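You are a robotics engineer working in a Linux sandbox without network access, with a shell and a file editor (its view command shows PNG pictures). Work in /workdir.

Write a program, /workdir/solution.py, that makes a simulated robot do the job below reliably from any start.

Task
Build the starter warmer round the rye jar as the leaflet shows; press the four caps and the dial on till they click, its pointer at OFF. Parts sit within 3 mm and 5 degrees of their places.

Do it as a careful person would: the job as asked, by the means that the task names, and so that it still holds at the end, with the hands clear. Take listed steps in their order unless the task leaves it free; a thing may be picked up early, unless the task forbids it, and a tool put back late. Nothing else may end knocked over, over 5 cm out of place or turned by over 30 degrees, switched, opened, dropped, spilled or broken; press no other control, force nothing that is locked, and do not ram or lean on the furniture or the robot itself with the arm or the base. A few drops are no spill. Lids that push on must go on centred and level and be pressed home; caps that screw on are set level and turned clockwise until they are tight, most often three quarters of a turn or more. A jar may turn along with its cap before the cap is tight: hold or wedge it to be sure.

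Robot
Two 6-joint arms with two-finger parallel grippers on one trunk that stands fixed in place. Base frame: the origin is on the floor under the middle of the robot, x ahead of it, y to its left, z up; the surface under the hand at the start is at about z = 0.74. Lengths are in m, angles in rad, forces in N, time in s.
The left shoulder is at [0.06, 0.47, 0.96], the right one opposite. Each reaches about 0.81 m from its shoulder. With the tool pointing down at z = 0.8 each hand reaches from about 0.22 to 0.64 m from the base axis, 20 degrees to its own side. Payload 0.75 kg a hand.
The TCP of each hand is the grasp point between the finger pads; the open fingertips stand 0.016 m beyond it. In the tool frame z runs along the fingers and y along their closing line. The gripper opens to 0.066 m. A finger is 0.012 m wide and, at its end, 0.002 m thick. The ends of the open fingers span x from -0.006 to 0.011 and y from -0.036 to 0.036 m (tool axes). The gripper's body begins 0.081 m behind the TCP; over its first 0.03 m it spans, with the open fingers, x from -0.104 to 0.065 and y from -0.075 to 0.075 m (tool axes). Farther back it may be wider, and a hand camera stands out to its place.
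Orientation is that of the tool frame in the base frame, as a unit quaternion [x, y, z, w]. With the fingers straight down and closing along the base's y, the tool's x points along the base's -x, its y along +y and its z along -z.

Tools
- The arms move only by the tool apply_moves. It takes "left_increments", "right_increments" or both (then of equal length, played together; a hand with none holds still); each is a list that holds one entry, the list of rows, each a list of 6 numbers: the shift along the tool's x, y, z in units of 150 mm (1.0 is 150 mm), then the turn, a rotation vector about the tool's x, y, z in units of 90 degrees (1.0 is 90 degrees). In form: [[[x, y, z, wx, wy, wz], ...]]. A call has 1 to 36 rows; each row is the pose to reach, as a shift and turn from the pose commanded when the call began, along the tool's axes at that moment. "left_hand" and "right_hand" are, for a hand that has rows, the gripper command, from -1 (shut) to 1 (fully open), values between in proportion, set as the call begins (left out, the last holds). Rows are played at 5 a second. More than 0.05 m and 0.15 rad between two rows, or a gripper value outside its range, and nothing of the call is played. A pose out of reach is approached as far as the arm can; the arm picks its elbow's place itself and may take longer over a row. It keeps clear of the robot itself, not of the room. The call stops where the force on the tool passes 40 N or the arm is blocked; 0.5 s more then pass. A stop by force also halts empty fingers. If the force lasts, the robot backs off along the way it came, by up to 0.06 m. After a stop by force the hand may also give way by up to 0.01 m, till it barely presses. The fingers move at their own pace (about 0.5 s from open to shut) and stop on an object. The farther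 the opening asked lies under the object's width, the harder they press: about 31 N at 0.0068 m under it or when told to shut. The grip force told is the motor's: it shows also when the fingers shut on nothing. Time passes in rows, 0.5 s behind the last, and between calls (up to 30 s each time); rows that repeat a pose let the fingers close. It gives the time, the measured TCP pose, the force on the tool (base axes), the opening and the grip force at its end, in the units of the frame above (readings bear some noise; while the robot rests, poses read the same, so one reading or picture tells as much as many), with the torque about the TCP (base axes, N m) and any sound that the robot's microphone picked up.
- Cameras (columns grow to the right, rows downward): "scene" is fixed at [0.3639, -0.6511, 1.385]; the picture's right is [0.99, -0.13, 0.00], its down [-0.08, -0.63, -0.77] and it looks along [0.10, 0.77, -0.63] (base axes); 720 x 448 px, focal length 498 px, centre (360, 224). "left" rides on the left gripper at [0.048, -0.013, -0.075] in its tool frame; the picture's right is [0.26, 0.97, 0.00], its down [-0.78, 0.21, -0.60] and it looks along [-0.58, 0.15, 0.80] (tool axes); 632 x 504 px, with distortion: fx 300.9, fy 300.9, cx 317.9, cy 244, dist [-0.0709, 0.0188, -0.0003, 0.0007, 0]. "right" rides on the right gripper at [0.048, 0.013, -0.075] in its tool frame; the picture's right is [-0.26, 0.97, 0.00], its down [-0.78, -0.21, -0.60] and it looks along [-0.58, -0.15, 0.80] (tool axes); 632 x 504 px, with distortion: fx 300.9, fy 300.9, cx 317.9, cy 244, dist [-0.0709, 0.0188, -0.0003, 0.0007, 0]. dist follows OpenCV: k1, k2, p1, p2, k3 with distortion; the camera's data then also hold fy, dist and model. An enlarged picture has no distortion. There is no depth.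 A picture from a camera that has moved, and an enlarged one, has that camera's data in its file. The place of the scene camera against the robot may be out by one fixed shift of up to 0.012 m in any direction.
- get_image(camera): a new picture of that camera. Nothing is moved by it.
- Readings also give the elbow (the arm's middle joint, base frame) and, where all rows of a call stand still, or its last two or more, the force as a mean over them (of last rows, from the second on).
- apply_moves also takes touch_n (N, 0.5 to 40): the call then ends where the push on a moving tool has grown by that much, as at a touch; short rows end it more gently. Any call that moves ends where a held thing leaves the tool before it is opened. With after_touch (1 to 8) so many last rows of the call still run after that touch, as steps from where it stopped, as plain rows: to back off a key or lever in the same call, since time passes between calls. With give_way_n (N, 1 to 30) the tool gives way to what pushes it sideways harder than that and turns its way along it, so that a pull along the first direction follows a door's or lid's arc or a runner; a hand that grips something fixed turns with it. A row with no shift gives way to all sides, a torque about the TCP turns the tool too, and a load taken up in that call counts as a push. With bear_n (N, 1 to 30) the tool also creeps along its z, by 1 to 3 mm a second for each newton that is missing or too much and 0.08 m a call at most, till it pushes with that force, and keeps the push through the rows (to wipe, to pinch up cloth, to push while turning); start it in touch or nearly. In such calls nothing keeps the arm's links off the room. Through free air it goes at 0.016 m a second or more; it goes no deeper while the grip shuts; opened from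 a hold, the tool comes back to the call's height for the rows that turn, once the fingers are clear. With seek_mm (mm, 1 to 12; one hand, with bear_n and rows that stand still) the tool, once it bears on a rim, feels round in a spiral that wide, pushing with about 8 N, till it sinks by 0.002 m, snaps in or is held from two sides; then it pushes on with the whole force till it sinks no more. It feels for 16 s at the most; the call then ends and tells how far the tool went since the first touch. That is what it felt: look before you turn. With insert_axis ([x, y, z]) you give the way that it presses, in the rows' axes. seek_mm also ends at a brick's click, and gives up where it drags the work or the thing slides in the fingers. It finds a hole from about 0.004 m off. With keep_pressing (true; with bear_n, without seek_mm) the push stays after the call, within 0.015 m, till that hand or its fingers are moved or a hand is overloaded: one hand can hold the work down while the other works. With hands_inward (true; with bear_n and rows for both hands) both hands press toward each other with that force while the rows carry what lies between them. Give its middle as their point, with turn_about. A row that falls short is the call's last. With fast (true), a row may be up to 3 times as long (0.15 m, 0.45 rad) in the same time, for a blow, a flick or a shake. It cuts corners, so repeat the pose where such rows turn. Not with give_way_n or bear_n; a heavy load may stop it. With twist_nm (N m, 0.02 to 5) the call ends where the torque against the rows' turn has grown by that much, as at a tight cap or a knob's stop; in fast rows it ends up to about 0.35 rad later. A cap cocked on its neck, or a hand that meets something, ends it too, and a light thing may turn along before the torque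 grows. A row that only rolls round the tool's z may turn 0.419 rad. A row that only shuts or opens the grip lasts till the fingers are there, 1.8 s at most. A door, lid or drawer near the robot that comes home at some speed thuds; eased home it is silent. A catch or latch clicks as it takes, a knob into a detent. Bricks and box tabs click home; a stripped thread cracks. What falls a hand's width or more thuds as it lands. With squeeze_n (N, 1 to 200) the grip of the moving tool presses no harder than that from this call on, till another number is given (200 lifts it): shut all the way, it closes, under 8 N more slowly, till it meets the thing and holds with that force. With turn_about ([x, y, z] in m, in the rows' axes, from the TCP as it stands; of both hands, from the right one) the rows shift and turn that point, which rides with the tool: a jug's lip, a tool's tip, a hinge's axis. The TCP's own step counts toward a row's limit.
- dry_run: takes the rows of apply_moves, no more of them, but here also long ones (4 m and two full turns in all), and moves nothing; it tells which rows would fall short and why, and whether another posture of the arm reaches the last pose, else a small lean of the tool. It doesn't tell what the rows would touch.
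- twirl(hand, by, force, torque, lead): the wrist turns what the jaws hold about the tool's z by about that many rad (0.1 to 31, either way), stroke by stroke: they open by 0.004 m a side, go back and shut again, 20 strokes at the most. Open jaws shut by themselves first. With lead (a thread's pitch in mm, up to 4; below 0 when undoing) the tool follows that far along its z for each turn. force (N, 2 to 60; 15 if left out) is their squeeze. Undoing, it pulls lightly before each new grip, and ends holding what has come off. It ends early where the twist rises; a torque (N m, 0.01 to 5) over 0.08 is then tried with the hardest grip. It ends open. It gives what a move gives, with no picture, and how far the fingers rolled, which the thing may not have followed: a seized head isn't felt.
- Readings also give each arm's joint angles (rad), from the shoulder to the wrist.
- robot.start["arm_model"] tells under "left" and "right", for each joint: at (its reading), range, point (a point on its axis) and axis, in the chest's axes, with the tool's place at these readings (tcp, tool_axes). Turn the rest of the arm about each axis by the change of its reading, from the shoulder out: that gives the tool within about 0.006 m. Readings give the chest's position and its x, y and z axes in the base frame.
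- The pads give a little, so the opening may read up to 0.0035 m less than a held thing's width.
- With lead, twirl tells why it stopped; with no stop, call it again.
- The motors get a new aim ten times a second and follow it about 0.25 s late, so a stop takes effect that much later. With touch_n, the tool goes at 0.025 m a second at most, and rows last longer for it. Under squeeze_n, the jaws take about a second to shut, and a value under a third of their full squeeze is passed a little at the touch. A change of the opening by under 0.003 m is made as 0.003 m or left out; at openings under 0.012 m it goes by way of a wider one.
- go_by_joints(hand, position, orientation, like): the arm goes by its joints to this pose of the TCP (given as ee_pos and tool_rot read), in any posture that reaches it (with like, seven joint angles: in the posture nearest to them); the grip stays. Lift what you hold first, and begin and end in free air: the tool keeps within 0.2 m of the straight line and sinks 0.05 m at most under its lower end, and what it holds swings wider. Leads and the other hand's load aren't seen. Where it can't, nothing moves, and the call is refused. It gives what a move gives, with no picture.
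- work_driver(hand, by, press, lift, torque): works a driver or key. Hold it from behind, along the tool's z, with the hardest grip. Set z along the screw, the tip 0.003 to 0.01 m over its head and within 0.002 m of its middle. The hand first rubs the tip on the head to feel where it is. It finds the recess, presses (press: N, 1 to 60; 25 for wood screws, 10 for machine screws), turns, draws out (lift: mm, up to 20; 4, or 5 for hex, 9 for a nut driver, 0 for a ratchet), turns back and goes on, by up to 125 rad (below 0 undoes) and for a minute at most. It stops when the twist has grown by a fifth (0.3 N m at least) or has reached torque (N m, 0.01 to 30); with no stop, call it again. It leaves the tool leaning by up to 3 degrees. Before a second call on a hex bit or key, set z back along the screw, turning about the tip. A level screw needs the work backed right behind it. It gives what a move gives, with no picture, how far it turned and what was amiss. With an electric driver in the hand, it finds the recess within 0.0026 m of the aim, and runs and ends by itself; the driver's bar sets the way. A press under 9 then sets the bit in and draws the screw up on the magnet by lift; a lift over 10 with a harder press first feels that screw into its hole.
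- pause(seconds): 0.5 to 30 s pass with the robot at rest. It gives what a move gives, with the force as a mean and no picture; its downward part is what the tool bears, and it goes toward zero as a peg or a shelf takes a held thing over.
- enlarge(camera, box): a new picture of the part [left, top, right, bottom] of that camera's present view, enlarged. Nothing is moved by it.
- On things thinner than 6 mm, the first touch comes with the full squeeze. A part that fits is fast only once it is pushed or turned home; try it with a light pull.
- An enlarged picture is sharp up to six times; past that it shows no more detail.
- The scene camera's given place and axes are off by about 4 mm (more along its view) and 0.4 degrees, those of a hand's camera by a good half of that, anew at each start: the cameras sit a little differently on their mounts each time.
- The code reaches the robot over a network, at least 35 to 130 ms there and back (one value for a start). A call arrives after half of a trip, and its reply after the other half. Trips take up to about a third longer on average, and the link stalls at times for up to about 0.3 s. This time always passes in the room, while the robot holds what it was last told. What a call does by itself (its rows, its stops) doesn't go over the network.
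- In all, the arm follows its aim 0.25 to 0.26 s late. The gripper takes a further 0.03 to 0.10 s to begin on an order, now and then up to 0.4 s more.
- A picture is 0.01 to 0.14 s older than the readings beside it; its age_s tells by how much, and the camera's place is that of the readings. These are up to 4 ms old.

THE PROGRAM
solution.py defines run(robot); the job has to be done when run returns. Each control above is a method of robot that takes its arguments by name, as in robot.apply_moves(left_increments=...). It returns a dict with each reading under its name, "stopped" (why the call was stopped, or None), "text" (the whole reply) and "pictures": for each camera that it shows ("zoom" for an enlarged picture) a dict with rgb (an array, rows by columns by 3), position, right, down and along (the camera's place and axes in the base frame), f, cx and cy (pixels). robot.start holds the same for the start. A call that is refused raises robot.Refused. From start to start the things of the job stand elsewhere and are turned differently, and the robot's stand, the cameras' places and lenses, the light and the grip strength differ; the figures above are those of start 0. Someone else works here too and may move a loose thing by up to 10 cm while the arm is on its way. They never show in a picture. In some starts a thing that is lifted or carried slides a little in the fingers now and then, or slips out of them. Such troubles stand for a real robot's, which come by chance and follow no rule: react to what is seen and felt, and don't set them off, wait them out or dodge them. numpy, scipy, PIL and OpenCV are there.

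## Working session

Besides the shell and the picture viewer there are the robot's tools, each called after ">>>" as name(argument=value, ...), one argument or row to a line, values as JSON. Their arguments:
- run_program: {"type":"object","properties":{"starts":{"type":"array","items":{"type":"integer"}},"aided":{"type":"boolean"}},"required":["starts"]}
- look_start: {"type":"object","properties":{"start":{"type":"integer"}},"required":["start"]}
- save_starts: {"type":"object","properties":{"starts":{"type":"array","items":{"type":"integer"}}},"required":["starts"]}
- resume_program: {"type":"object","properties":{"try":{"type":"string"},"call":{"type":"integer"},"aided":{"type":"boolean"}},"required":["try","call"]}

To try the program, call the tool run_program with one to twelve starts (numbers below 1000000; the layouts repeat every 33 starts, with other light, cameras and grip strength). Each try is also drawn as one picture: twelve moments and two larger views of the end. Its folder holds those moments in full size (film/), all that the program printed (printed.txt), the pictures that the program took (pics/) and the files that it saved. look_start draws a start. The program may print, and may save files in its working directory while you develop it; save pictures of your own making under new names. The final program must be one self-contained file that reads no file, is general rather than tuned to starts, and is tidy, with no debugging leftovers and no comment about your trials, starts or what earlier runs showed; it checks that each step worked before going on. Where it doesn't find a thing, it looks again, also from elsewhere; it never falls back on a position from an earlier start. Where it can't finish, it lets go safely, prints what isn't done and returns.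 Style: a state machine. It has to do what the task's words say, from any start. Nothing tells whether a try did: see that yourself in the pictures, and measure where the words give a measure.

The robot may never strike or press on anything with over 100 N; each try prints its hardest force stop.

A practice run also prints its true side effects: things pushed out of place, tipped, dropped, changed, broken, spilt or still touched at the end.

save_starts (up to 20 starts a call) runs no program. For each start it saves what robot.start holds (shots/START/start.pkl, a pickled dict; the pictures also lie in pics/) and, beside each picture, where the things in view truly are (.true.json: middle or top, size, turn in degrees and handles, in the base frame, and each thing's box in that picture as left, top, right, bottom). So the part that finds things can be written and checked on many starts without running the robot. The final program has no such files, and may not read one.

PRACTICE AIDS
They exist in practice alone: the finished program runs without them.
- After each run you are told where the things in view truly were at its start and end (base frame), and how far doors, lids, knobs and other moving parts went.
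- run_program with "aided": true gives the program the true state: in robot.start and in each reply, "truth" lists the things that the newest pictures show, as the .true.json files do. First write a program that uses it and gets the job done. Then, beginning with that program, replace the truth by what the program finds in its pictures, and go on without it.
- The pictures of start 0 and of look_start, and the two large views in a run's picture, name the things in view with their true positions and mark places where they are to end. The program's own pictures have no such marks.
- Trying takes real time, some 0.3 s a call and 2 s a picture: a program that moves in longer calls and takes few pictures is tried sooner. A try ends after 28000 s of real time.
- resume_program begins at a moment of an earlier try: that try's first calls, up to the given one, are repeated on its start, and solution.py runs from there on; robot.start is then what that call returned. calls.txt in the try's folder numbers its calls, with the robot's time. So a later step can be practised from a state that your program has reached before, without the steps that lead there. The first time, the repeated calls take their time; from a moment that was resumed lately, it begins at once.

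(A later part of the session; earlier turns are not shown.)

```bash
cd /workdir && cat src/d_parts.py
```

```text
# ---------------------------------------------------------------- the things on the table

BASE_TOP = 0.772
RACK_TOP = 0.766
RACK_FLOOR = 0.746
CORNERS = 0.05 * np.array([(1, 1), (-1, 1), (-1, -1), (1, -1)])
QUARTER = np.pi / 2


class Thing:
    """Something on the table. Its frame lies in the middle of its foot, unless its kind says otherwise."""
    period = 0.0  # the turn after which it looks the same; 0 for a round thing
    floor = TABLE  # the height of its frame where it waits
    levels = (0.0,)  # the heights in its frame at which its pattern is seen
    least = 0.75  # the likeness to its pattern that a find must have
    hint, sure = 0.22, 0.55  # the share of its outline that has to be found from afar, and from close by
    grips = ((0.0, 0.0, np.arange(0, 360, 15) * DEG),)  # where it may be held, and which ways the hand may face
    lowest = 0.0025  # how far down the fingertips go on it
    spare = 0.016  # how much wider than its width the fingers open
    tilts = (-40, 45)  # how far, in degrees, the hand that holds it may tilt
    care = 1.0  # how much a tilt counts against a way of bringing it to its seat
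    lift = 0.012  # how far it goes straight up from where it waits
    stray = (0.004, 0.004, 0.003, 0.004, 0.004, 0.2)  # how far it may shift and turn from its seat, in its own axes
    leeway = 0.0035  # how far from there it may show and yet count as in its seat
    sturdy = True  # whether it stays put in the fingers while it is felt into its seat
    clicks = False  # whether it has to be pressed on till it clicks
    heavy = False  # whether it strains a stretched arm
    racked = False  # whether it waits upright in a rack
    crown, stance = -1.0, None  # the height above which it shows well among others, and how far it may lean in its rack
    flush = False  # whether its edges lie flush with the fingers that hold it
    play = (0.003, 0.0015, 0.003, 0.015, 0.03, 0.03)  # how far it may shift and turn between the fingers, in the tool's axes

    def __init__(self, frame):
        self.frame = self.home = frame
        self.riders = []  # the things that stand in it or on it

    def move(self, frame):
        """Notes a new pose, for its riders too."""
        for rider in self.riders:
            rider.frame = frame @ inverse(self.frame) @ rider.frame
        self.frame = frame

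    def bodies(self):
        return [solid.at(self.frame) for solid in self.solids]

    @classmethod
    def gripped(cls, frame):
        """Its pose once the fingers have shut on it: they straighten what leans in a slot."""
        return level(frame) if cls.racked else frame

    @classmethod
    def opening(cls):
        return min(cls.width + cls.spare, WIDEST)

    @classmethod
    @lru_cache(maxsize=None)
    def skin(cls):
        return np.vstack([solid.skin() for solid in cls.solids])

    @classmethod
    def pinch(cls, hold):
        """The middle of where the finger pads meet it, in the tool frame."""
        return PAD[carry(hold, PAD)[:, 2] < cls.height].mean(0)

    @classmethod
    @lru_cache(maxsize=None)
    def holds(cls, degrees):
        """The poses, in its own frame, at which a hand with this tilt can hold it with the gripper's body clear."""
        tilt, body, holds = degrees * DEG, hand_balls(WIDEST)[hand_balls(WIDEST)[:, 3] > 0], []
        for x, y, facings in cls.grips:
            for facing in facings:
                hold = pointing_down((0, 0, 0), facing, tilt)
                hold[2, 3] = cls.lowest - carry(hold, PAD)[:, 2].min()
                hold[:2, 3] = (x, y) - carry(hold, cls.pinch(hold))[:2]
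                if all((solid.gap(carry(hold, body[:, :3])) > body[:, 3]).all() for solid in cls.solids):
                    holds.append(hold)
        return holds

    @classmethod
    def yaws(cls):
        return np.arange(0, cls.period, 5 * DEG) if cls.period else np.zeros(1)

    @classmethod
    def mosaic(cls, views, grid):
        """How much of the thing's colour the views show at each cell, and which cells they show."""
        total, count = 0, 0
        for view in views:
            mask = view.mask(cls.colour)
            images, shown = zip(*[grid.seen(view, mask, cls.floor + level) for level in cls.levels])
            total, count = total + np.min(images, 0) * np.all(shown, 0), count + np.all(shown, 0)
        return total / np.maximum(count, 1), count > 0

    @classmethod
    def pattern(cls, x, y):
        """How it looks from above, and the area that this pattern covers."""
        return 1.0 * (np.hypot(x, y) < cls.radius), 1.0 * (np.hypot(x, y) < cls.radius + 0.01)

    @classmethod
    def turned(cls, frame, views):
        """Settles the turn of a find whose pattern does not tell it."""
        return frame


class Leaflet(Thing):
    """Its frame lies in the middle of its front edge."""
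    name, colour, radius, period = "leaflet", "wood", 0.21, 2 * np.pi
    least = 0.5
    solids = [Solid([(x, y, z) for x, z in ((0, 0), (0.15, 0.28), (0.3, 0)) for y in (-0.215, 0.215)])]

    @classmethod
    def yaws(cls):
        return np.arange(-30, 31, 2) * DEG

    @classmethod
    def pattern(cls, x, y):
        return 1.0 - (x > 0) * (abs(y) < 0.203), 1.0 * (abs(x - 0.01) < 0.03) * (abs(y) < 0.23)

    @staticmethod
    def outline(eye):
        return [("blue", 1, segment((0, 0.19, 0), (0, -0.19, 0), 60))]


class Base(Thing):
    """Its frame lies in the middle of the ring, on the top face, with the dial's panel toward -y."""
    name, radius, period, floor = "base", 0.145, 2 * np.pi, BASE_TOP
    solids = [block(-0.068, 0.068, -0.125, 0.068, TABLE - BASE_TOP, 0)]
    least, sure = 0.4, 0.7
    # It is held by the outer wall of a socket.
    grips = ([(0.063 * np.sign(x), y, (QUARTER, -QUARTER)) for x, y in CORNERS]
             + [(x, 0.063, (0, np.pi)) for x in (-0.05, 0.05)])
    width, spare, lowest, height, tilts = 0.01, 0.011, -0.006, 0.0, (-20, 35)

    @classmethod
    def mosaic(cls, views, grid):
        return brightest(views, grid, "blue", cls.floor)

    @classmethod
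    def pattern(cls, x, y):
        socket = (abs(abs(x) - 0.05) < 0.0095) & (abs(abs(y) - 0.05) < 0.0095)
        panel = (abs(x) < 0.062) & (abs(y + 0.093) < 0.027)
        beyond = np.maximum(abs(x) - 0.068, abs(y + 0.0285) - 0.0965)
        return (beyond < 0) * (1 - 0.9 * socket - 0.25 * panel), 1.0 * (beyond < 0.015)

    @staticmethod
    def outline(eye):
        return [("blue", 1, rectangle(-0.068, 0.068, -0.125, 0.068, 0, 0.01, 0.005)),
                ("blue", -1, rectangle(-0.0618, 0.0618, -0.12, -0.0663, 0, 0.003, 0.006)),
                ("blue", -1, np.vstack([square(0.0095, 0, 0.002, 0.004, x, y) for x, y in CORNERS]))]


class Rack(Thing):
    """A wooden block with a row of slots along its y."""
    period, least, sure = np.pi, 0.35, 0.4

    @classmethod
    def mosaic(cls, views, grid):
        return brightest(views, grid, "red", RACK_TOP, most=1.35 * WOOD[0])

    @classmethod
    def pattern(cls, x, y):
        slot = (abs(x) < cls.slot[0]) & (abs(y[..., None] - cls.slots).min(-1) < cls.slot[1] + 0.001)
        beyond = np.maximum(abs(x) - cls.half[0], abs(y) - cls.half[1])
        return (beyond < 0) * (1 - 1.2 * slot), 1.0 * (beyond < 0.008)

    @classmethod
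    def outline(cls, eye):
        (x, y), (wide, long), z = cls.half, cls.slot, RACK_TOP - TABLE
        return [("red", 1, rectangle(-x, x, -y, y, z, 0.004, 0.005)),
                ("red", -1, np.vstack([rectangle(-wide, wide, at - long, at + long, z, 0.001, wide / 6) for at in cls.slots]))]


class PaneRack(Rack):
    name, radius, easy_reach = "pane rack", 0.106, 0.578
    half, slot, slots = (0.0545, 0.0895), (0.047, 0.003), 0.045 * (np.arange(4) - 1.5)
    solids = [slab(0.055, 0.09, 0, RACK_TOP - TABLE)]


class PostRack(Rack):
    name, radius, easy_reach = "post rack", 0.103, 0.6
    half, slot, slots = (0.0247, 0.0997), (0.0101, 0.0101), 0.05 * (np.arange(4) - 1.5)
    solids = [slab(0.025, 0.1, 0, RACK_TOP - TABLE)]


class Dial(Thing):
    """Its pointer lies along x."""
    name, colour, radius, height = "dial", "orange", 0.013, 0.017
    levels = (0.004, 0.016)
    least, hint, width, lowest, care, clicks = 0.6, 0.1, 0.026, 0.004, 2.5, True
    solids = [drum(radius, 0, height)]
    shape = Shape(lathe((radius, 0), (radius, 0.0152), (radius - MM, 0.0162)))
    pointer = Shape(block(0.002, 0.0125, -0.00095, 0.00095, 0.0162, height).corners)

    @classmethod
    def rim(cls, eye):
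        return [("teal", -1, cls.shape.silhouette(eye))]

    @classmethod
    def outline(cls, eye):
        pointer = cls.pointer.silhouette(eye, 0.0007)
        return cls.rim(eye) + [("red", -1, pointer[abs(pointer[:, 3]) > 0.5])]

    @classmethod
    def turned(cls, frame, views):
        rings = carry(frame, [arc(radius, cls.height, 90)[:, :3] for radius in (0.005, 0.007, 0.009, 0.0105)])
        light = sum(np.where(view.shows(rings), sample(view.feature("red"), view.pixels(rings)), 255) for view in views)
        return frame @ flat(yaw=(light.sum(0).argmin() + 0.5) * 4 * DEG)


class Plate(Thing):
    name, colour, radius, height = "heat plate", "steel", 0.029, 0.012
    levels = (height,)
    least, width, lowest, leeway = 0.8, 0.058, 0.004, 0.0022
    solids = [drum(radius, 0, height)]

    @classmethod
    def outline(cls, eye):
        return [("blue", 1, arc(0.02755, cls.height, 72))]


class Jar(Thing):
    name, colour, radius, height = "jar", "gold", 0.027, 0.076
    levels = (0.065, 0.074)
    least, width, lowest, tilts, leeway, heavy = 0.6, 0.054, 0.054, (-20, 60), 0.0018, True
    solids = [drum(radius, 0, height)]
    shape = Shape(lathe((0.0265, 0.063), (0.0265, 0.074), (0.0255, 0.075)))

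    @classmethod
    def outline(cls, eye):
        return [("gold", 1, cls.shape.silhouette(eye, 0.004))]

    @classmethod
    def holds(cls, degrees):
        """A hand that has to stretch for it takes its lid with the very fingertips."""
        gain = 0.008 * (degrees >= 40)
        return [flat(*-gain * unit(hold[:2, 2]), gain) @ hold for hold in super().holds(degrees)]


class Post(Thing):
    name, colour, radius, period, floor = "post", "teal", 0.009, QUARTER, RACK_FLOOR
    shoulder, height, racked = 0.118, 0.134, True
    levels = (0.03, 0.05, 0.07, 0.09, 0.11)
    solids = [slab(0.008, 0.008, 0, shoulder), drum(0.003, shoulder, height)]
    grips = ((0.0, 0.0, np.arange(4) * QUARTER),)
    least, width, spare, lowest, tilts, lift = 0.4, 0.016, 0.012, 0.075, (-25, 10), 0.028
    sure, flush, leeway = 0.45, True, 0.0045
    crown, stance = 0.117, (0.0003, 0.0003, 0.001, 0.03, 0.03, 0.07)
    shape = Shape(solids[0].corners)

    @classmethod
    def yaws(cls):
        return np.zeros(1)

    @classmethod
    def outline(cls, eye):
        """The outer edges of the prongs' tops, and the rim of those faces that show their colour."""
        sides, tops = cls.shape.silhouette(eye, 0.003, graze=0.02), square(0.0079, cls.shoulder, 0.0007, 0.0007)
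        tops = tops[(abs(tops[:, :2]).min(1) > 0.0044) & ~cls.solids[1].hides(eye, tops[:, :3], 0.0005)]
        return [("teal", 1, np.vstack([tops, sides[sides[:, 2] < cls.shoulder - MM]]))]


class Pane(Thing):
    """Its face lies along x and z."""
    name, radius, period, floor, height, racked = "pane", 0.0455, np.pi, RACK_FLOOR, 0.096, True
    solids = [slab(0.0455, 0.0015, 0, height)]
    grips = ((0.0, 0.0, (0, np.pi)),)
    width, spare, lowest, tilts, lift = 0.003, 0.011, 0.062, (-25, 15), 0.028
    crown, stance = 0.085, (0.001, 0.0005, 0.001, 0.05, 0.004, 0.02)
    play, stray = (0.0015, 0.0005, 0.004, 0.01, 0.01, 0.01), (0.001, 0.004, 0.003, 0.004, 0.004, 0.05)
    sure, leeway, sturdy = 0.45, 0.0045, False

    @classmethod
    def outline(cls, eye):
        """The strip of its top edge with the nearer bevel, and the faint rim of its face."""
        end, top, face, bevel = cls.radius, cls.height, 0.0015, 0.0023
        bend = end - bevel
        lines = [((x, -face, z), (x, face, z), 5) for x, z in ((-bend, top), (bend, top), (end, top - bevel))]
        for y in (-face, face):
            lines += [((-bend, y, top), (0.015, y, top), 12), ((0.015, y, top), (bend, y, top), 12),
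                      ((bend, y, top), (end, y, top - bevel), 3)]
        y = face if abs(eye[0]) < end else -face
        lines += [((end, y, top - 0.005), (end, y, 0.06), 14), ((end, y, 0.06), (end, y, 0.003), 12),
                  ((bend, face, 0), (-bend, face, 0), 14)]
        mirror = np.r_[np.copysign(1, eye[:2]), 1]
        return [("glass", 0, np.vstack([segment(a * mirror, b * mirror, count) for a, b, count in lines]))]


class Frame(Thing):
    name, colour, radius, height, period = "top frame", "white", 0.087, 0.008, QUARTER
    levels = (height,)
    solids = [block(0.038, 0.061, -0.061, 0.061, 0, 0.008).at(flat(yaw=k * QUARTER)) for k in range(4)]
    grips = [(0.0495 * np.cos(a), 0.0495 * np.sin(a), (a + QUARTER, a - QUARTER)) for a in np.arange(4) * QUARTER]
    width, lowest, tilts = 0.023, 0.0015, (-20, 35)
    sure, sturdy, stray = 0.5, False, (0.004, 0.004, 0.003, 0.03, 0.03, 0.2)

    @classmethod
    def pattern(cls, x, y):
        out = np.maximum(abs(x), abs(y))
        return 1.0 * (out > 0.038) * (out < 0.061), 1.0 * (out < 0.07)

    @classmethod
    def outline(cls, eye):
        return [("blue", 1, square(0.0606, cls.height, 0.008, 0.004)),
                ("blue", -1, np.vstack([square(0.0384, cls.height, 0.003, 0.004)]
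                                       + [arc(0.0038, cls.height, 10, x, y) for x, y in CORNERS]))]


class Cap(Thing):
    name, colour, radius, height = "cap", "black", 0.009, 0.013
    levels = (0.002, 0.011)
    width, lowest, sturdy, clicks = 0.018, 0.0035, False, True
    solids = [drum(radius, 0, height)]
    shape = Shape(lathe((radius, 0), (radius, height - 1.2 * MM), (radius - 1.2 * MM, height)))

    @classmethod
    def rim(cls, eye):
        return [("red", -1, cls.shape.silhouette(eye))]

    outline = rim


class Lid(Thing):
    name, colour, radius, height, period = "lid", "teal", 0.057, 0.03, QUARTER
    levels = (0.009,)
    width, lowest, stray = 0.02, 0.014, Frame.stray
    solids = [slab(0.043, 0.043, 0, 0.01), drum(0.01, 0.01, height)]
    shape = Shape(np.vstack([lathe((0.0118, 0.0058), (0.0118, 0.008), (0.011, 0.009), facets=32) + (x, y, 0)
                             for x, y in 0.62 * CORNERS]))

    @classmethod
    def pattern(cls, x, y):
        beyond = np.hypot(np.maximum(abs(x) - 0.031, 0), np.maximum(abs(y) - 0.031, 0)) - 0.012
        return 1.0 * (beyond < 0), 1.0 * (beyond < 0.012)

    @classmethod
    def outline(cls, eye):
        return [("teal", 1, cls.shape.silhouette(eye, 0.003))]


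class Toppled(Thing):
    """The dial or a cap that lies on its side, with its top toward x, or stands on its head."""
    grips, tilts = ((0.0, 0.0, (0, np.pi)),), (-45, 50)


def resting(kind, tip):
    """The pose of a round part that is tipped about y and touches the table, its middle over the origin."""
    height = kind.radius * abs(np.sin(tip)) + kind.height / 2 * abs(np.cos(tip))
    return pose(rot([0, tip, 0]), height * UP) @ flat(z=-kind.height / 2)


@lru_cache(maxsize=None)
def toppled(kind, angle):
    """The kind of thing that a round part is once it has tipped over by a quarter or half a turn."""
    class Tipped(Toppled):
        name, upright, tip, attitude, width = "toppled " + kind.name, kind, angle, resting(kind, angle), kind.width
        solids = [kind.solids[0].at(attitude)]
        height = solids[0].corners[:, 2].max()
        lowest = max(height / 2 - 0.005, kind.lowest)
        outline = staticmethod(joined((kind.rim, attitude, ())))

    return Tipped


def end_over_end(kind, frame, view):
    """Above 0 if a view shows the hole in a part's top, or none in its foot; below 0 if it shows the opposite."""
    toward = unit(view.eye - carry(frame, kind.height / 2 * UP)) @ frame[:3, 2]
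    rings = carry(frame, [arc(radius, kind.height * (toward > 0))[:, :3] for radius in (0.002, 0.0063)])
    middle, rest = np.median(sample(view.feature("red"), view.pixels(rings)), 1)
    return (0.8 - middle / (rest + 1)) * toward * (abs(toward) > 0.2)


def brightest(views, grid, feature, z, most=np.inf):
    """The brightest that any of the views shows at each cell, and which cells they show."""
    images, shown = zip(*[grid.seen(view, cv2.GaussianBlur(view.feature(feature), (0, 0), view.focal / 400), z)
                          for view in views])
    return np.minimum(np.max(np.multiply(images, shown), 0), most), np.any(shown, 0)


def candidates(kind, views, area, count, others=()):
    """The places in an area (x from, to, y from, to) that look most like a kind of thing, off the other solids."""
    grid = Grid(*area, np.clip(kind.radius / 40, 0.0015, 0.004))
    image, shown = kind.mosaic(views, grid)
    yaws = kind.yaws()
    scores = np.array([likeness(image, shown, *kind.pattern(*grid.stencil(kind.radius + 0.025, yaw))) for yaw in yaws])
    best = scores.max(0)
    for solid in others:
        best[grid.covered(solid)] = 0
    return [(score, flat(grid.xs[column], grid.ys[row], kind.floor, yaws[scores[:, row, column].argmax()]))
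            for score, row, column in grid.peaks(best, count, kind.radius * 1.5) if score > kind.least]
```

```bash
cd /workdir && cat src/e_bench.py
```

```text
# ---------------------------------------------------------------- the bench

WORKSPACE = (0.2, 0.84, -0.54, 0.56)
TABLE_TOP = block(0, 1.2, -1, 1, 0.6, TABLE)
TRUNK = block(-0.3, 0.186, -0.4, 0.4, 0.6, 0.95)
NEIGHBOURS = [block(0.2, 1, 0.54, 1, TABLE, 0.86), block(0.7, 1, -1, -0.36, TABLE, 1.0)]
UNSURVEYED = [block(0.2, 0.75, -0.6, 0.6, TABLE, 0.885),
              Solid([(x, y, z) for x, z in ((0.62, TABLE), (0.78, 1.04), (1.0, TABLE)) for y in (-1, 1)])]
SURVEY_SPOTS = {"left": ((0.33, 0.05), (0.55, 0.05), (0.66, 0.15), (0.6, 0.33), (0.35, 0.33)),
                "right": ((0.33, -0.02), (0.55, -0.02), (0.62, -0.25), (0.38, -0.25))}
# Height, distance toward the shoulder, and in degrees how far round the base and how far turned the camera is.
BASE_POSTURES = ((0.32, 0.1, 0, 0), (0.25, 0.14, 70, -50), (0.25, 0.05, 0, -115), (0.24, 0.24, 0, -20),
                 (0.3, 0.18, -60, -30), (0.25, 0.14, -70, 60), (0.25, 0.05, 0, 115), (0.3, 0.18, 60, 40))


def clearance(bulk, solids, enough=0.03):
    """The least room between some balls and some solids, told up to what is enough."""
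    least, lows, highs = enough, bulk[:, :3] - bulk[:, 3:] - enough, bulk[:, :3] + bulk[:, 3:] + enough
    lowest, highest = lows.min(0), highs.max(0)
    for solid in solids:
        low, high = solid.corners.min(0), solid.corners.max(0)
        if (highest > low).all() and (lowest < high).all():
            near = bulk[((highs > low) & (lows < high)).all(1)]
            least = (solid.gap(near[:, :3]) - near[:, 3]).min(initial=least)
    return least


def is_base(found):
    return found.support > 0.65 and found.count > 90


class Clutter:
    """All that is neither bare table nor a known thing, taken to stand some centimetres high."""
    top = TABLE + 0.05

    def __init__(self, views, solids):
        self.grid = grid = Grid(*WORKSPACE, 0.004)
        bare, steepest = np.zeros((2, len(grid.ys), len(grid.xs)))
        for view in views:
            wood, shown = grid.seen(view, view.mask("wood"), TABLE)
            hidden = grid.seen(view, view.shade(solids, 6), TABLE)[0] > 0
            steep = shown * np.where(hidden, 0.01, unit(view.eye - grid.points(TABLE))[..., 2])
            bare, steepest = np.where(steep > steepest, np.maximum(wood, hidden), bare), np.maximum(steep, steepest)
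        patches = cv2.connectedComponents(cv2.morphologyEx((bare > 0.5).astype("u1"), cv2.MORPH_OPEN, np.ones((3, 3), "u1")))[1]
        taken = (patches != np.bincount(patches[patches > 0]).argmax()).astype("u1")
        taken = cv2.morphologyEx(taken, cv2.MORPH_OPEN, np.ones((4, 4), "u1"))
        taken[[0, -1]] = taken[:, [0, -1]] = 1
        self.distance = (cv2.distanceTransform(1 - taken, cv2.DIST_L2, 5) - cv2.distanceTransform(taken, cv2.DIST_L2, 5)) * grid.cell
        self.corners = np.array([(WORKSPACE[0], WORKSPACE[2], TABLE), (WORKSPACE[1], WORKSPACE[3], self.top)])

    def gap(self, points):
        column, row = np.clip(self.grid.cells(points), 0, np.array(self.distance.shape[::-1]) - 1).T
        return np.maximum(self.distance[row, column], points[:, 2] - self.top)


class Bench:
    """What is known of the things on the table, and the means to look at them and to move among them."""

    def __init__(self, robot):
        self.robot = robot
        self.left, self.right = self.arms = Arm(robot, "left"), Arm(robot, "right")
        self.lenses = {arm: robot.start["pictures"][arm.name] for arm in self.arms}
        self.base, self.clutter = Base(flat(z=BASE_TOP)), None
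        self.things, self.parked = [], set()
        self.stands, self.sightings = [], []  # the poses that the base has had, and how the hands saw it there

    def all(self, kind):
        return [thing for thing in self.things if isinstance(thing, kind)]

    def carrier(self, thing):
        """What a thing stands in or on, or None where that is the table."""
        return next((other for other in self.things if thing in other.riders), None)

    def loose(self):
        """The parts that stand on the table."""
        return [part for part in self.all((Dial, Plate, Jar, Frame, Cap, Lid, Toppled)) if not self.carrier(part)]

    def nearer(self, frame):
        return min(self.arms, key=lambda arm: np.linalg.norm(arm.shoulder[:2] - frame[:2, 3]))

    def lifted(self, thing):
        if self.carrier(thing):
            self.carrier(thing).riders.remove(thing)

    def bodies(self, *without):
        return [solid for thing in self.things if thing not in without for solid in thing.bodies()]

    def obstacles(self, *without):
        return [TABLE_TOP, TRUNK] + NEIGHBOURS + ([self.clutter] if self.clutter else UNSURVEYED) + self.bodies(*without)

    # ---- moving

    def route(self, arm, goal, hand, solids):
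        """The lowest way up, across and down to a set of joint readings that keeps clear, or None."""
        def room(path):
            return clearance(np.vstack([arm.bulk(joints, hand) for joints in path]), solids)

        def rise(joints, height):
            tool = arm.tool_at(joints)
            count = int(np.ceil(max(height - tool[2, 3], 0) / 0.03))
            return [joints] + [arm.drawn_in(raised(tool, (height - tool[2, 3]) * (k + 1) / count)) for k in range(count)]

        ends = min(room([arm.joints]), room([goal]))
        best = None
        for height in np.arange(min(arm.tool[2, 3], arm.tool_at(goal)[2, 3]), 1.14, 0.025):
            up, down = rise(arm.joints, height), rise(goal, height)[::-1]
            if any(joints is None for joints in up + down):
                break
            across = list(np.linspace(up[-1], down[0], int(abs(down[0] - up[-1]).max() / 0.04) + 2))
            free = min(room(across) - 0.01, room(up + down))
            if best is None or free > best[0] + 0.001:
                best = free, up[1:] + up[-1:] * (len(up) > 1) + across[-1:] * (1 + (len(down) > 1)) + down[1:]
            if free > min(0.015, ends - 0.001) and room(across) > 0.02:
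                break
        return best[1] if best and best[0] > min(0, ends - 0.011) else None

    def travel(self, arm, goal, opening=None):
        """Takes an arm to a set of joint readings, and sets its fingers there; the other arm gets out of the way first."""
        other = self.left if arm is self.right else self.right
        if other not in self.parked:
            self.park(other)
        self.go(arm, goal)
        if opening is not None and abs(opening - arm.opening) > 0.0015:
            arm.grip(opening)

    def go(self, arm, goal):
        hand = hand_balls(round(arm.opening, 3))
        if arm.load:
            hand = np.vstack([hand, balls(carry(inverse(arm.hold), arm.load.skin()), 0)])
        path = None if goal is None else self.route(arm, goal, hand, self.obstacles(arm.load))
        if path is None:
            raise Setback(f"there is no clear way for the {arm.name} arm")
        self.parked.discard(arm)
        arm.pursue(path, rest=2)

    def park(self, arm):
        self.go(arm, arm.solve(pointing_down((0.33, 0.45 * arm.side, 1.06), 0)))
        self.parked.add(arm)

    # ---- looking

    def picture(self, arm, around=None, margin=0.02):
        """A new picture from a hand at rest; enlarged, where points are given, to what lies round them."""
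        if around is None:
            return View(self.robot.get_image(camera=arm.name)["pictures"][arm.name], arm)
        whole = View(self.lenses[arm], arm)
        pixels = whole.pixels(around)
        pad = margin * whole.focal / np.linalg.norm(around.mean(0) - whole.eye)
        low, high = np.clip(pixels.min(0) - pad, 0, whole.size), np.clip(pixels.max(0) + pad, 0, whole.size)
        size = whole.size * np.clip(((high - low) / whole.size).max(), 1 / 5, 1)
        corner = np.clip((low + high - size) / 2, 0, whole.size - size)
        box = [int(round(value)) for value in (*corner, *corner + size)]
        return View(self.robot.enlarge(camera=arm.name, box=box)["pictures"]["zoom"], arm)

    def face(self, arm, target, height, away=0.0, round_by=0.0, turn=0.0, opening=WIDEST):
        """Shows a point to a hand's camera, from a height over it and some way toward the shoulder."""
        bearing = arm.bearing(target)
        for extra in np.arange(0, 0.3, 0.02):
            eye = target + height * UP - rot([0, 0, bearing + round_by]) @ [away, 0, 0] - rot([0, 0, bearing]) @ [extra, 0, 0]
            joints = arm.solve(arm.looking(eye, target, bearing + turn))
            if joints is not None and clearance(arm.bulk(joints, hand_balls(WIDEST)), self.obstacles()) > 0.015:
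                self.travel(arm, joints, opening)
                return True
        return False

    def screens(self, thing, *without):
        """The solids that can hide a part of a thing."""
        return [solid for solid in self.bodies(thing, *without, *self.all(Pane))
                if solid.corners[:, 2].max() > thing.frame[2, 3] + 0.005]

    def marks(self, kinds, without=None):
        """The outline, in the base's frame, of what it has of some kinds of things."""
        inward = inverse(self.base.frame)
        return joined(*[(mark.outline, inward @ mark.frame, [solid.at(inward) for solid in self.screens(mark)])
                        for mark in [self.base] + self.base.riders if isinstance(mark, kinds) and mark is not without])

    # ---- calibration

    def glimpse_base(self, view, middle, half):
        """What is most like the base in one picture, allowing for a camera whose pose is known only roughly."""
        grid = Grid(middle[0] - half, middle[0] + half, middle[1] - half, middle[1] + half, 0.004)
        image, shown = Base.mosaic([view], grid)
        yaws = Base.yaws()
        scores = np.array([likeness(image, shown, *Base.pattern(*grid.stencil(0.165, yaw))) for yaw in yaws])
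        guesses = [self.base.frame]
        for sector in np.split(np.arange(len(yaws)), 6):
            for score, row, column in grid.peaks(scores[sector].max(0), 2, 0.05):
                if score > 0.6 * scores.max():
                    guesses.append(flat(grid.xs[column], grid.ys[row], BASE_TOP, yaws[sector[scores[sector, row, column].argmax()]]))
        outline, reaches = self.marks((Base, Frame)), np.array([10, 7, 4, 2.5, 1.5, 1]) * MM
        fits = [fit([view], outline, guess, [0.03] * 3 + [0.1] * 3, reaches) for guess in guesses]
        return max(fits, key=lambda found: found.count * found.support)

    def search_base(self):
        """Looks for the base from place after place; what is lost in glare often shows in an enlarged picture."""
        for arm, x, y in ((self.left, 0.46, 0.08), (self.left, 0.56, 0.1), (self.left, 0.38, 0.02),
                          (self.right, 0.5, -0.1), (self.left, 0.48, 0.25), (self.right, 0.4, -0.2)):
            if self.face(arm, np.array([x, y, BASE_TOP]), 0.36, 0.1, opening=0):
                found = self.glimpse_base(self.picture(arm), (x, y), 0.3)
                if found.support > 0.4 and not is_base(found):
                    view = self.picture(arm, carry(found.frame, Base.solids[0].corners), 0.04)
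                    found = self.glimpse_base(view, found.frame[:2, 3], 0.2)
                if is_base(found):
                    return self.base.move(level(found.frame, BASE_TOP))
        raise Setback("the base is not in sight")

    def sight_base(self, arm, count):
        """Measures the base from so many postures of an arm, and corrects the arm's errors by them."""
        middle, seen = carry(self.base.frame, [0, -0.0285, 0]), 0
        for height, away, round_by, turn in BASE_POSTURES:
            if seen == count or not self.face(arm, middle, height, away, round_by * DEG, turn * DEG, opening=0):
                continue
            view = self.picture(arm, self.base.bodies()[0].corners, 0.015 if seen > 2 else 0.04)
            found = self.glimpse_base(view, middle, 0.2)
            if is_base(found):
                seen += 1
                spread = np.linalg.inv(found.information) + np.diag([0.2 * MM] * 3 + [0.0007] * 3) ** 2
                self.sightings.append((arm, view.joints, inverse(view.frame) @ found.frame, len(self.stands) - 1,
                                       np.linalg.cholesky(np.linalg.inv(spread)).T))
                self.adjust()
        if seen < count * 0.6:
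            raise Lost(self.base, f"is not seen well enough by the {arm.name} camera")

    def calibrate(self, count):
        """Measures the base where it now stands with both hands."""
        self.stands.append(self.base.frame)
        for arm in self.arms:
            self.sight_base(arm, count)

    def adjust(self):
        """Finds the encoder offsets, camera mounts and base poses that explain all sightings of the base."""
        stands, split = self.stands, 2 * len(ERRORS)
        spreads = np.r_[ERRORS, ERRORS, np.ones(3 * len(stands))]

        def misses(values):
            for arm, errors in zip(self.arms, (values * spreads)[:split].reshape(2, -1)):
                arm.correct(errors)
            self.stands = [stand @ flat(x, y, 0, yaw) for stand, (x, y, yaw) in zip(stands, values[split:].reshape(-1, 3))]
            return np.concatenate([values] + [weight @ untwist(inverse(arm.tool_at(joints) @ arm.mount @ seen) @ self.stands[k])
                                              for arm, joints, seen, k, weight in self.sightings])

        values = np.r_[self.left.errors, self.right.errors, np.zeros(3 * len(stands))] / spreads
        misses(least_squares(misses, values, x_scale="jac", loss="soft_l1", f_scale=2, max_nfev=12).x)
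        self.base.move(self.stands[-1])

    # ---- finding things

    def overview(self, arm, spots):
        """Pictures from high above some places on the table."""
        return [self.picture(arm) for x, y in spots
                if self.face(arm, np.array([x, y, TABLE]), 0.38, 0.08, 0, -arm.bearing((x, y)))]

    def learn_wood(self, arm, views):
        """Notes the table's colour in a hand's camera; all other colours are judged against it."""
        grid = Grid(0.3, 0.64, -0.3, 0.33, 0.005)
        seen = [grid.seen(view, view.rgb.astype("f4"), TABLE) for view in views]
        if seen:
            arm.wood = np.median(np.vstack([image[shown] for image, shown in seen]), 0)

    def find(self, kind, views, count, *without):
        """Up to so many things of a kind, off the known ones but some; both their pattern and their outline have to fit."""
        finds = []
        for score, frame in candidates(kind, views, WORKSPACE, count + 2, self.bodies(*without)):
            frame = kind.turned(frame, views)
            found = fit(views, kind.outline, frame, [0.004, 0.004, 1e-5, 1e-5, 1e-5, 0.05], COARSE[1:4],
                        self.screens(kind(frame), *without))
            if found.support > kind.hint:
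                finds.append((score + found.support, kind(found.frame)))
        return [thing for _, thing in sorted(finds, key=lambda find: -find[0])[:count]]

    def take_stock(self, views):
        """Finds all things in the pictures; returns the names of those that are missing."""
        self.things, missing = [self.base], []
        for view in views:
            view.place()
        for kind, count in ((Leaflet, 1), (Lid, 1), (Frame, 1), (Jar, 1), (PaneRack, 1), (PostRack, 1), (Plate, 1),
                            (Dial, 1), (Cap, 4)):
            found = self.find(kind, views, count)
            self.things += found
            missing += [kind.name] * (count - len(found))
        for rack_kind, kind in ((PostRack, Post), (PaneRack, Pane)):
            for rack in self.all(rack_kind):
                rack.riders = [kind(rack.frame @ flat(0, y, RACK_FLOOR - TABLE)) for y in rack.slots]
                self.things += rack.riders
        if not missing:
            self.clutter = Clutter(views, self.bodies())
        return missing

    def find_on_base(self, kind, views, part):
        """As find, for one part that has landed on the base."""
        landed = type(kind.__name__, (kind,), {"floor": BASE_TOP})
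        return [found for found in self.find(landed, views, 4, part, self.base) if self.base.bodies()[0].gap(found.frame[:3, 3]) < MM]

    def relocate(self, thing):
        """Looks for a thing from above: round its last place, then all over the table, and last on the base."""
        if isinstance(thing, Base):
            return self.search_base()
        if isinstance(thing, (Post, Pane)):
            raise Lost(thing, "has fallen")
        kind, (x, y) = thing.upright if isinstance(thing, Toppled) else type(thing), thing.frame[:2, 3]
        rounds = ((self.nearer(thing.frame), ((x, y), (x - 0.08, y + 0.06), (x + 0.05, y - 0.06))),
                  *((arm, SURVEY_SPOTS[arm.name]) for arm in self.arms))
        views, found = [], []
        for arm, spots in rounds:
            if not found:
                views += self.overview(arm, spots)
                found = views and self.find(kind, views, 1, thing, *thing.riders)
        if views and not found and kind in (Dial, Plate, Cap):
            found = self.find_on_base(kind, views, thing)
        if not found:
            raise Lost(thing, "is nowhere to be seen")
        turn = wrap(yaw_of(found[0].frame) - yaw_of(thing.frame), thing.period or 2 * np.pi)
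        thing.move(flat(*found[0].frame[:3, 3], yaw_of(thing.frame) + turn))
        if kind.clicks:
            self.things[self.things.index(thing)] = self.inspect(thing, kind)

    def inspect(self, part, kind):
        """Looks from close by at whether the dial or a cap stands, lies or is upside down; returns it as what it is."""
        arm = self.nearer(part.frame)
        views = [self.picture(arm, part.bodies()[0].corners, 0.025) for side in np.array([0, 70, -70]) * DEG
                 if self.face(arm, part.frame[:3, 3], 0.17, 0.1, side, side)]
        spread, screens, tries = [0.006, 0.006, 0.002, 0.001, 0.001, 0.2], self.screens(part), []
        for tip, yaw in [(0.0, 0.0), (np.pi, 0.0)] + [(QUARTER, yaw) for yaw in np.arange(0, 360, 20) * DEG]:
            shape, merit = toppled(kind, tip), 0.0
            frame = fit(views, shape.outline, part.frame @ flat(yaw=yaw), spread, COARSE, screens).frame
            for view in views:
                found = fit([view], shape.outline, frame, spread, FINE, screens)
                merit += (found.support - end_over_end(kind, found.frame @ shape.attitude, view)) / len(views)
            tries.append((merit, shape(level(frame, part.frame[2, 3]))))
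        merit, best = max(tries, key=lambda each: each[0])
        self.robot.note("inspect", kind.name, round(merit, 2), best.tip, best.frame[:2, 3] * 1e3, yaw_of(best.frame) / DEG)
        if merit < 0.55:
            raise Lost(part, "does not show from close by")
        return best if best.tip else kind(kind.turned(best.frame, views))
```

```bash
cd /workdir && cat src/f_plan.py
```

```text
# ---------------------------------------------------------------- planning

SOCKET_DEPTH = 0.0205
SHOULDERS = Post.shoulder - SOCKET_DEPTH  # how high the frame lies over the base
TOWER = slab(0.061, 0.061, 0, SHOULDERS + 0.02)
HOVER = 0.018  # how high over its way in a part is first held
DRAG_STEP = 0.01
RUBBING = 0.08  # how far from its middle, on the whole, the base rubs on the table
WORTH_A_DRAG = 2.5  # the least gain in cost for which a thing is dragged
LEAST_BEND = 0.56  # the elbow's reading at the longest reach that leaves room to correct
MOST_DROOP = 1.195  # the same for the shoulder


@dataclass(eq=False)
class Seat:
    """A part's place on the base."""
    kind: type
    place: np.ndarray
    rise: float  # how far the part goes in
    period: float  # the turn after which the part fits again; 0 if it fits at any turn
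    part: Thing = None  # what has been put there
    clicked: bool = False
    done: bool = False  # whether that sits as it should

    @property
    def slack(self):
        """How high a part may stand and yet count as in, or as ready to be pressed."""
        return self.rise - 0.004 if self.kind.clicks else 0.003

    def fits(self, misfit):
        """Whether a part with this shift, lean and turn sits right; of one that has clicked, only the turn can be wrong."""
        x, y, z, lean, _, turn = misfit
        astray = np.hypot(x, y) > self.kind.leeway or z > max(self.slack, self.kind.leeway) or lean > 3.5 * DEG
        return abs(turn) < 3 * DEG and (self.clicked or not astray)

    def targets(self, base):
        turns = np.arange(0, 2 * np.pi - 1e-6, self.period or 15 * DEG)
        return [(0.0, base @ self.place @ flat(yaw=yaw)) for yaw in turns]


def leaflet_steps():
    """The seats of the leaflet's steps 2 to 9. Within a step the order is free."""
    return [[Seat(Dial, flat(0.035, -0.093, 0.001, QUARTER), 0.011, 2 * np.pi)],
            [Seat(Plate, flat(z=MM), 0.003, 0)],
            [Seat(Jar, flat(z=MM + Plate.height), 0.0, 0)],
            [Seat(Post, flat(x, y, -SOCKET_DEPTH), SOCKET_DEPTH, QUARTER) for x, y in CORNERS],
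            [Seat(Pane, flat(yaw=k * QUARTER) @ flat(0, 0.05, MM), SHOULDERS - MM, np.pi) for k in range(4)],
            [Seat(Frame, flat(z=SHOULDERS), Post.height - Post.shoulder, QUARTER)],
            [Seat(Cap, flat(x, y, SHOULDERS + Frame.height), 0.008, 0) for x, y in CORNERS],
            [Seat(Lid, flat(z=SHOULDERS + Frame.height - 0.0058), 0.006, QUARTER)]]


@dataclass
class Plan:
    """One arm's way to take a part and put it somewhere."""
    cost: float
    arm: Arm
    part: Thing
    hold: np.ndarray  # the tool's pose in the part's frame
    target: np.ndarray  # the part's pose at the end


@dataclass
class Drag:
    """One arm's way to slide the base, or a rack, over the table by a handle."""
    arm: Arm
    thing: Thing
    handle: Thing
    hold: np.ndarray  # the tool's pose in the handle's frame
    path: list  # the thing's poses on the way
    in_the_way: list  # the parts that have to be put aside first


def standing_off(kind, hold):
    """The hold drawn back along the fingers till their tips are well over the part."""
    return hold @ flat(z=(kind.height + 0.016 - carry(hold, PAD)[:, 2].min()) / hold[2, 2])


def strain(arm, tools, opening, solids):
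    """How awkward some tool poses are for an arm; endless where it cannot take them or would touch something."""
    postures = []
    for tool in tools:
        joints = arm.solve(tool)
        postures.append(joints)
        if joints is None or joints[1] > MOST_DROOP or joints[2] < LEAST_BEND or abs(joints - postures[-2:][0]).max() > 1:
            return np.inf
    postures = np.array(postures)
    bulk = np.vstack([arm.bulk(joints, hand_balls(opening)) for joints in postures])
    if clearance(bulk, solids) < 0.0005:
        return np.inf
    tight = max(0.0, 1 - clearance(bulk + [0, 0, 0.007, 0], solids) / 0.008)
    stretched, straight = max(0.0, 1.0 - postures[:, 2].min()), max(0.0, 0.7 - postures[:, 4].min())
    near_end = max(0.0, abs(postures[:, 5]).max() - 2.6)
    mishaps = sum(apart(tools[0], tool) < 0.025 and np.linalg.norm(untwist(inverse(tool) @ tools[0])[3:]) < 0.22 for tool in arm.mishaps)
    return (4 * tight + 12 * stretched ** 2 + 20 * (straight ** 2 + near_end) + 0.05 * (postures[0, [3, 5]] ** 2).sum()
            + 1.5 * mishaps)


def ways_to_take(bench, parts, care=1.0, further=(), without=()):
    """Yields the cost, part, arm and hold of each way to take one of some parts, after the cost of its tilt alone."""
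    kind, obstacles = type(parts[0]), [bench.obstacles(part, *without) + list(further) for part in parts]
    tilts = range(kind.tilts[0], kind.tilts[1] + 1, 5)
    for tilting, degrees in sorted((care * (degrees / 15) ** 2 + excess(-degrees, 20, 8), degrees) for degrees in tilts):
        for (part, solids), arm, hold in itertools.product(zip(parts, obstacles), bench.arms, kind.holds(degrees)):
            tools = part.frame @ hold, raised(part.frame @ hold, part.lift), part.frame @ standing_off(kind, hold)
            yield tilting, tilting + strain(arm, tools, kind.opening(), solids), part, arm, hold


def cost_to_take(bench, part, further=(), without=()):
    """The least cost of taking a part, with some further solids in the way or without some things."""
    least = np.inf
    for tilting, taking, *_ in ways_to_take(bench, [part], 1.0, further, without):
        if tilting >= least:
            break
        least = min(least, taking)
    return least


def hindered(bench, part, by, further=(), without=()):
    """Whether a part costs more by so much to take with some further solids about than without some things."""
    return cost_to_take(bench, part, further) > cost_to_take(bench, part, without=without) + by


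def best_plan(bench, parts, targets, seat=None, limit=np.inf):
    """The easiest way for either arm to put one of some parts at one of some poses, or None.

    The targets are pairs of a cost and a pose, the cheapest first; they lie on the table unless a seat is given.
    """
    best, known, rise = None, {}, seat.rise if seat else 0.0
    solids = bench.obstacles(*parts[:1] * (len(parts) == 1))
    for tilting, taking, part, arm, hold in ways_to_take(bench, parts, seat.kind.care if seat else 0.4):
        if tilting + targets[0][0] >= limit:
            break
        for cost, target in targets:
            if taking + cost >= limit:
                break
            end = target @ hold
            key = arm.name, (end.round(4) + 0.0).tobytes()
            if key not in known:
                known[key] = strain(arm, [raised(end, up) for up in (rise + HOVER, rise / 2, 0)], part.opening(), solids)
            if taking + cost + known[key] < limit:
                limit = taking + cost + known[key]
                best = Plan(limit, arm, part, hold, target)
    return best


class Floor:
    """How far each spot of the table lies from the clutter, and from each of some groups of solids."""

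    def __init__(self, bench, groups):
        self.grid = grid = bench.clutter.grid
        free = [~np.any([grid.covered(solid) for solid in group], 0) for group in groups]
        self.maps = np.array([bench.clutter.distance + 0.005] + [
            (cv2.distanceTransform(cells.astype("u1"), cv2.DIST_L2, 5) - 0.5) * grid.cell for cells in free])

    def room(self, points):
        """The least distance of each set of points from the clutter and from each group."""
        column, row = np.moveaxis(np.clip(self.grid.cells(points), 0, np.array(self.maps.shape[:0:-1]) - 1), -1, 0)
        return self.maps[:, row, column].min(-1)


def reaches(bench, places):
    """How far some places lie from the left and from the right shoulder."""
    return [np.linalg.norm(places[..., :2] - arm.shoulder[:2], axis=-1) for arm in bench.arms]


def excess(length, easy, unit_of_cost):
    return (np.maximum(length - easy, 0) / unit_of_cost) ** 2


def placed(poses, points):
    """Points of a thing, seen from above, at each of some rows of x, y and yaw."""
    spots = (poses[..., :1] + 1j * poses[..., 1:2]) + np.exp(1j * poses[..., 2:]) * (points[:, 0] + 1j * points[:, 1])
    return np.stack([spots.real, spots.imag], -1)


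def awkwardness(bench, thing, poses, shielded, slack=1.0):
    """What it would cost to work with the base, or a rack, at some rows of x, y and yaw.

    The left hand has to reach over the base's far wall, and to fit between the near wall and the trunk. At a rack it
    gains reach only by tilting along the slots. A rack has to end near where it stood, but may stray for a while from
    parts that it shields from the hands.
    """
    if isinstance(thing, Base):
        left, right = reaches(bench, poses)
        far_wall = np.sort(reaches(bench, placed(poses, CORNERS))[0])[..., 2]
        return (excess(left, 0.49, 0.018) + excess(far_wall, 0.535, 0.005) + excess(-poses[..., 0], -0.34, 0.007)
                + 8 * np.log1p(excess(right, 0.57, 0.022) / 8))
    feet = carry(inverse(thing.frame), [rider.frame[:3, 3] for rider in thing.riders])
    slots = placed(poses, feet)
    tilted = np.minimum(*(reaches(bench, placed(poses, feet + (sway, 0, 0)))[0] for sway in (-0.08, 0.08)))
    cost = excess(reaches(bench, slots)[0].max(-1), thing.easy_reach, 0.012) + excess(tilted.max(-1), thing.easy_reach, 0.003)
    for part in shielded:
        wanted = max(0.19, min(apart(part.frame, rider.frame) for rider in thing.riders) + 0.02)
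        cost = cost + 20 * (np.linalg.norm(slots - part.frame[:2, 3], axis=-1).min(-1) < wanted)
    off = np.maximum(np.linalg.norm(poses[..., :2] - thing.home[:2, 3], axis=-1) / 0.04,
                     abs(wrap(poses[..., 2] - yaw_of(thing.home))) / (17 * DEG))
    return cost + (3 if shielded else 1000) * (off > slack)


def trails(thing, grip):
    """The rows of x, y and yaw that a thing goes through, step by step, when a point of it is led along various curves.

    The base is too heavy to be turned by the fingers, so it trails; a rack turns with the hand.
    """
    heading, bend = np.array(list(itertools.product(np.arange(0, 360, 10) * DEG, (-12, -6, 0, 6, 12)))).T
    lever = grip - complex(*thing.solids[0].corners.mean(0)[:2])
    yaw, rows = yaw_of(thing.frame) + 0 * bend, []
    point = complex(*thing.frame[:2, 3]) + grip * np.exp(1j * yaw)
    for step in range(28):
        way = DRAG_STEP * np.exp(1j * (heading + bend * DRAG_STEP * step))
        trailing = (way * np.conj(lever * np.exp(1j * yaw))).imag / (RUBBING ** 2 + abs(lever) ** 2)
        point, yaw = point + way, yaw + (trailing if isinstance(thing, Base) else bend * DRAG_STEP / 2)
        middle = point - grip * np.exp(1j * yaw)
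        rows.append(np.c_[middle.real, middle.imag, yaw])
    return np.stack(rows, 1)


def plan_drag(bench, thing, stuck=()):
    """A drag that brings the base, or a rack, within easier reach, or None. What is stuck cannot be put aside."""
    now = np.array([*thing.frame[:2, 3], yaw_of(thing.frame)])
    near = [part for part in bench.loose() if apart(part.frame, thing.frame) < 0.3 and part not in stuck]
    shielded = [part for part in near if thing is not bench.base and isinstance(part, (Dial, Plate, Jar))
                and hindered(bench, part, 9, without=[thing] + thing.riders)]
    best, limit = None, awkwardness(bench, thing, now, shielded, 1.1) - WORTH_A_DRAG
    if limit < 0:
        return None
    others = [other for other in bench.things if other is not thing and not bench.carrier(other)]
    floor, solids = Floor(bench, [other.bodies() for other in others]), bench.obstacles(thing, *thing.riders)
    tolls = np.array([np.inf] + [1.0 if other in bench.loose() and other not in stuck else np.inf for other in others])
    low, high = thing.solids[0].corners.min(0), thing.solids[0].corners.max(0)
    rim = rectangle(low[0], high[0], low[1], high[1], 0, -0.004, 0.012)
    margins = np.minimum(0.012, floor.room(placed(now, rim)) - 0.003)[:, None, None]

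    @lru_cache(maxsize=None)
    def pulls(x, y):
        paths = trails(thing, complex(x, y))
        blocked = np.logical_or.accumulate(floor.room(placed(paths, rim)) < margins, -1)
        costs = awkwardness(bench, thing, paths, shielded) + np.where(blocked, tolls[:, None, None], 0).sum(0)
        return paths, blocked, costs + 6 * DRAG_STEP * np.arange(paths.shape[1])

    for tilting, taking, handle, arm, hold in ways_to_take(bench, [thing] if thing is bench.base else thing.riders, 0.2):
        if taking >= limit:
            continue
        inward = inverse(thing.frame) @ handle.frame @ hold
        paths, blocked, costs = pulls(*carry(inward, handle.pinch(hold))[:2].round(2))
        for curve in np.argsort(costs.min(1))[:12]:
            steps = costs[curve].argmin()
            if taking + costs[curve, steps] >= limit:
                break
            path = [flat(x, y, thing.floor, yaw) for x, y, yaw in paths[curve, steps::-2][::-1]]
            cost = taking + costs[curve, steps] + strain(arm, [step @ inward for step in [thing.frame] + path], handle.opening(), solids)
            if cost < limit:
                limit, best = cost, Drag(arm, thing, handle, hold, path, list(itertools.compress(others, blocked[1:, curve, steps])))
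    if best:
        moved = [solid.at(best.path[-1] @ inverse(thing.frame)) for each in [thing] + thing.riders for solid in each.bodies()]
        best.in_the_way += [part for part in near if part not in best.in_the_way and apart(part.frame, best.path[-1]) < 0.25
                            and hindered(bench, part, 4, moved)]
    return best


def free_spots(bench, part, cost_at, count, keep_off=()):
    """Some good places on the table for a part, well apart; each is a list of pairs of cost and pose, variously turned."""
    floor = Floor(bench, [bench.bodies(part) + list(keep_off)])
    room = floor.maps.min(0) - part.skin()[:, 0].max()
    costs = cost_at(floor.grid.points(TABLE)) + excess(-room, -0.045, 0.02) + 1000 * (room < 0.012)
    spots = []
    for score, row, column in floor.grid.peaks(-costs, count, 0.03):
        turns = np.array([0, 1, -1, 2, -2, 3, -3, 4, -4, 5, -5, 6, -6, 8, -8, 10, -10, 12]) * 15 * DEG
        poses = [flat(floor.grid.xs[column], floor.grid.ys[row], TABLE, yaw_of(part.frame) + turn) for turn in turns]
        spots.append([(-score, spot) for spot in poses if score > -1000 and floor.room(carry(spot, part.skin())).min() > 0.008])
    return [spot for spot in spots if spot]


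def spots_for(bench, arm, part, count, keep_off=()):
    """Free places near a part that lie within an arm's easy reach."""
    def cost_at(places):
        reach = reaches(bench, places)[bench.arms.index(arm)]
        return excess(reach, 0.53, 0.04) + excess(-reach, -0.33, 0.02) + 4 * np.linalg.norm(places - part.frame[:3, 3], axis=-1)

    return free_spots(bench, part, cost_at, count, keep_off)


def cheapest_first(targets):
    return sorted(targets, key=lambda target: target[0])


def plan_aside(bench, part, keep_off, base):
    """A way to put a part off some solids and, if there is room, well away from where the base is to stand; or None."""
    for reach in (0.15, 0.12, 0.07):
        solids = keep_off + [drum(reach, 0, MM).at(base)]
        targets = [target for arm in bench.arms for spot in spots_for(bench, arm, part, 8, solids) for target in spot]
        plan = targets and best_plan(bench, [part], cheapest_first(targets))
        if plan:
            return plan


def plan_unloading(bench, arm, keep_off):
    """The pose on the table, off some solids, at which an arm most easily stands the part that it holds."""
    part, solids = arm.load, bench.obstacles(arm.load)
    targets = [(cost + strain(arm, [raised(target, up) @ arm.hold for up in (HOVER, 0)], part.opening(), solids), target)
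               for spot in spots_for(bench, arm, part, 6, keep_off) for cost, target in spot]
    if not any(cost < np.inf for cost, _ in targets):
        raise Setback(f"there is no free place for the {part.name}")
    return cheapest_first(targets)[0][1]


def plan_access(bench, parts):
    """A way to put aside a loose part that keeps the hands from one of some parts, or None."""
    for part, other in itertools.product(parts, bench.loose()):
        if other is not part and apart(part.frame, other.frame) < 0.2 and cost_to_take(bench, part, without=[other]) < np.inf:
            plan = plan_aside(bench, other, [drum(0.15, 0, MM).at(part.frame)], bench.base.frame)
            if plan and cost_to_take(bench, part) == np.inf:
                return plan


def plan_relay(bench, parts, seat, limit):
    """A way to stand a part on the table where it is easier to take to its seat, with either arm; or None."""
    part, best = min(parts, key=lambda part: abs(part.frame[1, 3])), None
    start, nearer = part.frame, bench.nearer(part.frame)
    shared = free_spots(bench, part, lambda places: excess(np.maximum(*reaches(bench, places)), 0.55, 0.03), 7)
    for spot in shared + spots_for(bench, nearer, part, 4):
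        first = best_plan(bench, [part], [(0.0, target) for _, target in spot], limit=limit)
        if first:
            part.frame = first.target
            second = best_plan(bench, [part], seat.targets(bench.base.frame), seat, limit - first.cost)
            part.frame = start
            if second:
                best, limit = first, first.cost + second.cost - 0.5
    return best


def plan_righting(bench, part):
    """A way to tip a toppled part a quarter turn toward upright or else to lay it where that can be done; or None."""
    def tipped(spots):
        return cheapest_first((cost + toll, spot @ resting(part.upright, part.tip - QUARTER + lean * DEG) @ inverse(part.attitude))
                              for cost, spot in spots for lean, toll in ((10, 0), (20, 1), (30, 6)))

    spots = cheapest_first((cost, spot @ flat(yaw=yaw)) for arm in bench.arms for (cost, spot), *_ in spots_for(bench, arm, part, 12)
                           for yaw in np.arange(8) * 45 * DEG)
    if part.tip > QUARTER:
        part.frame = min((part.frame @ flat(yaw=yaw) for yaw in np.arange(6) * 30 * DEG),
                         key=lambda frame: cost_to_take(bench, type(part)(frame), without=[part]))
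    if cost_to_take(bench, part) == np.inf:
        return plan_access(bench, [part])
    start, plan = part.frame, spots and best_plan(bench, [part], tipped(spots))
    for cost, spot in spots:
        if not plan:
            part.frame = spot
            onward = best_plan(bench, [part], tipped([(cost, spot)]))
            part.frame = start
            plan = onward and best_plan(bench, [part], [(cost, spot)])
    return plan
```

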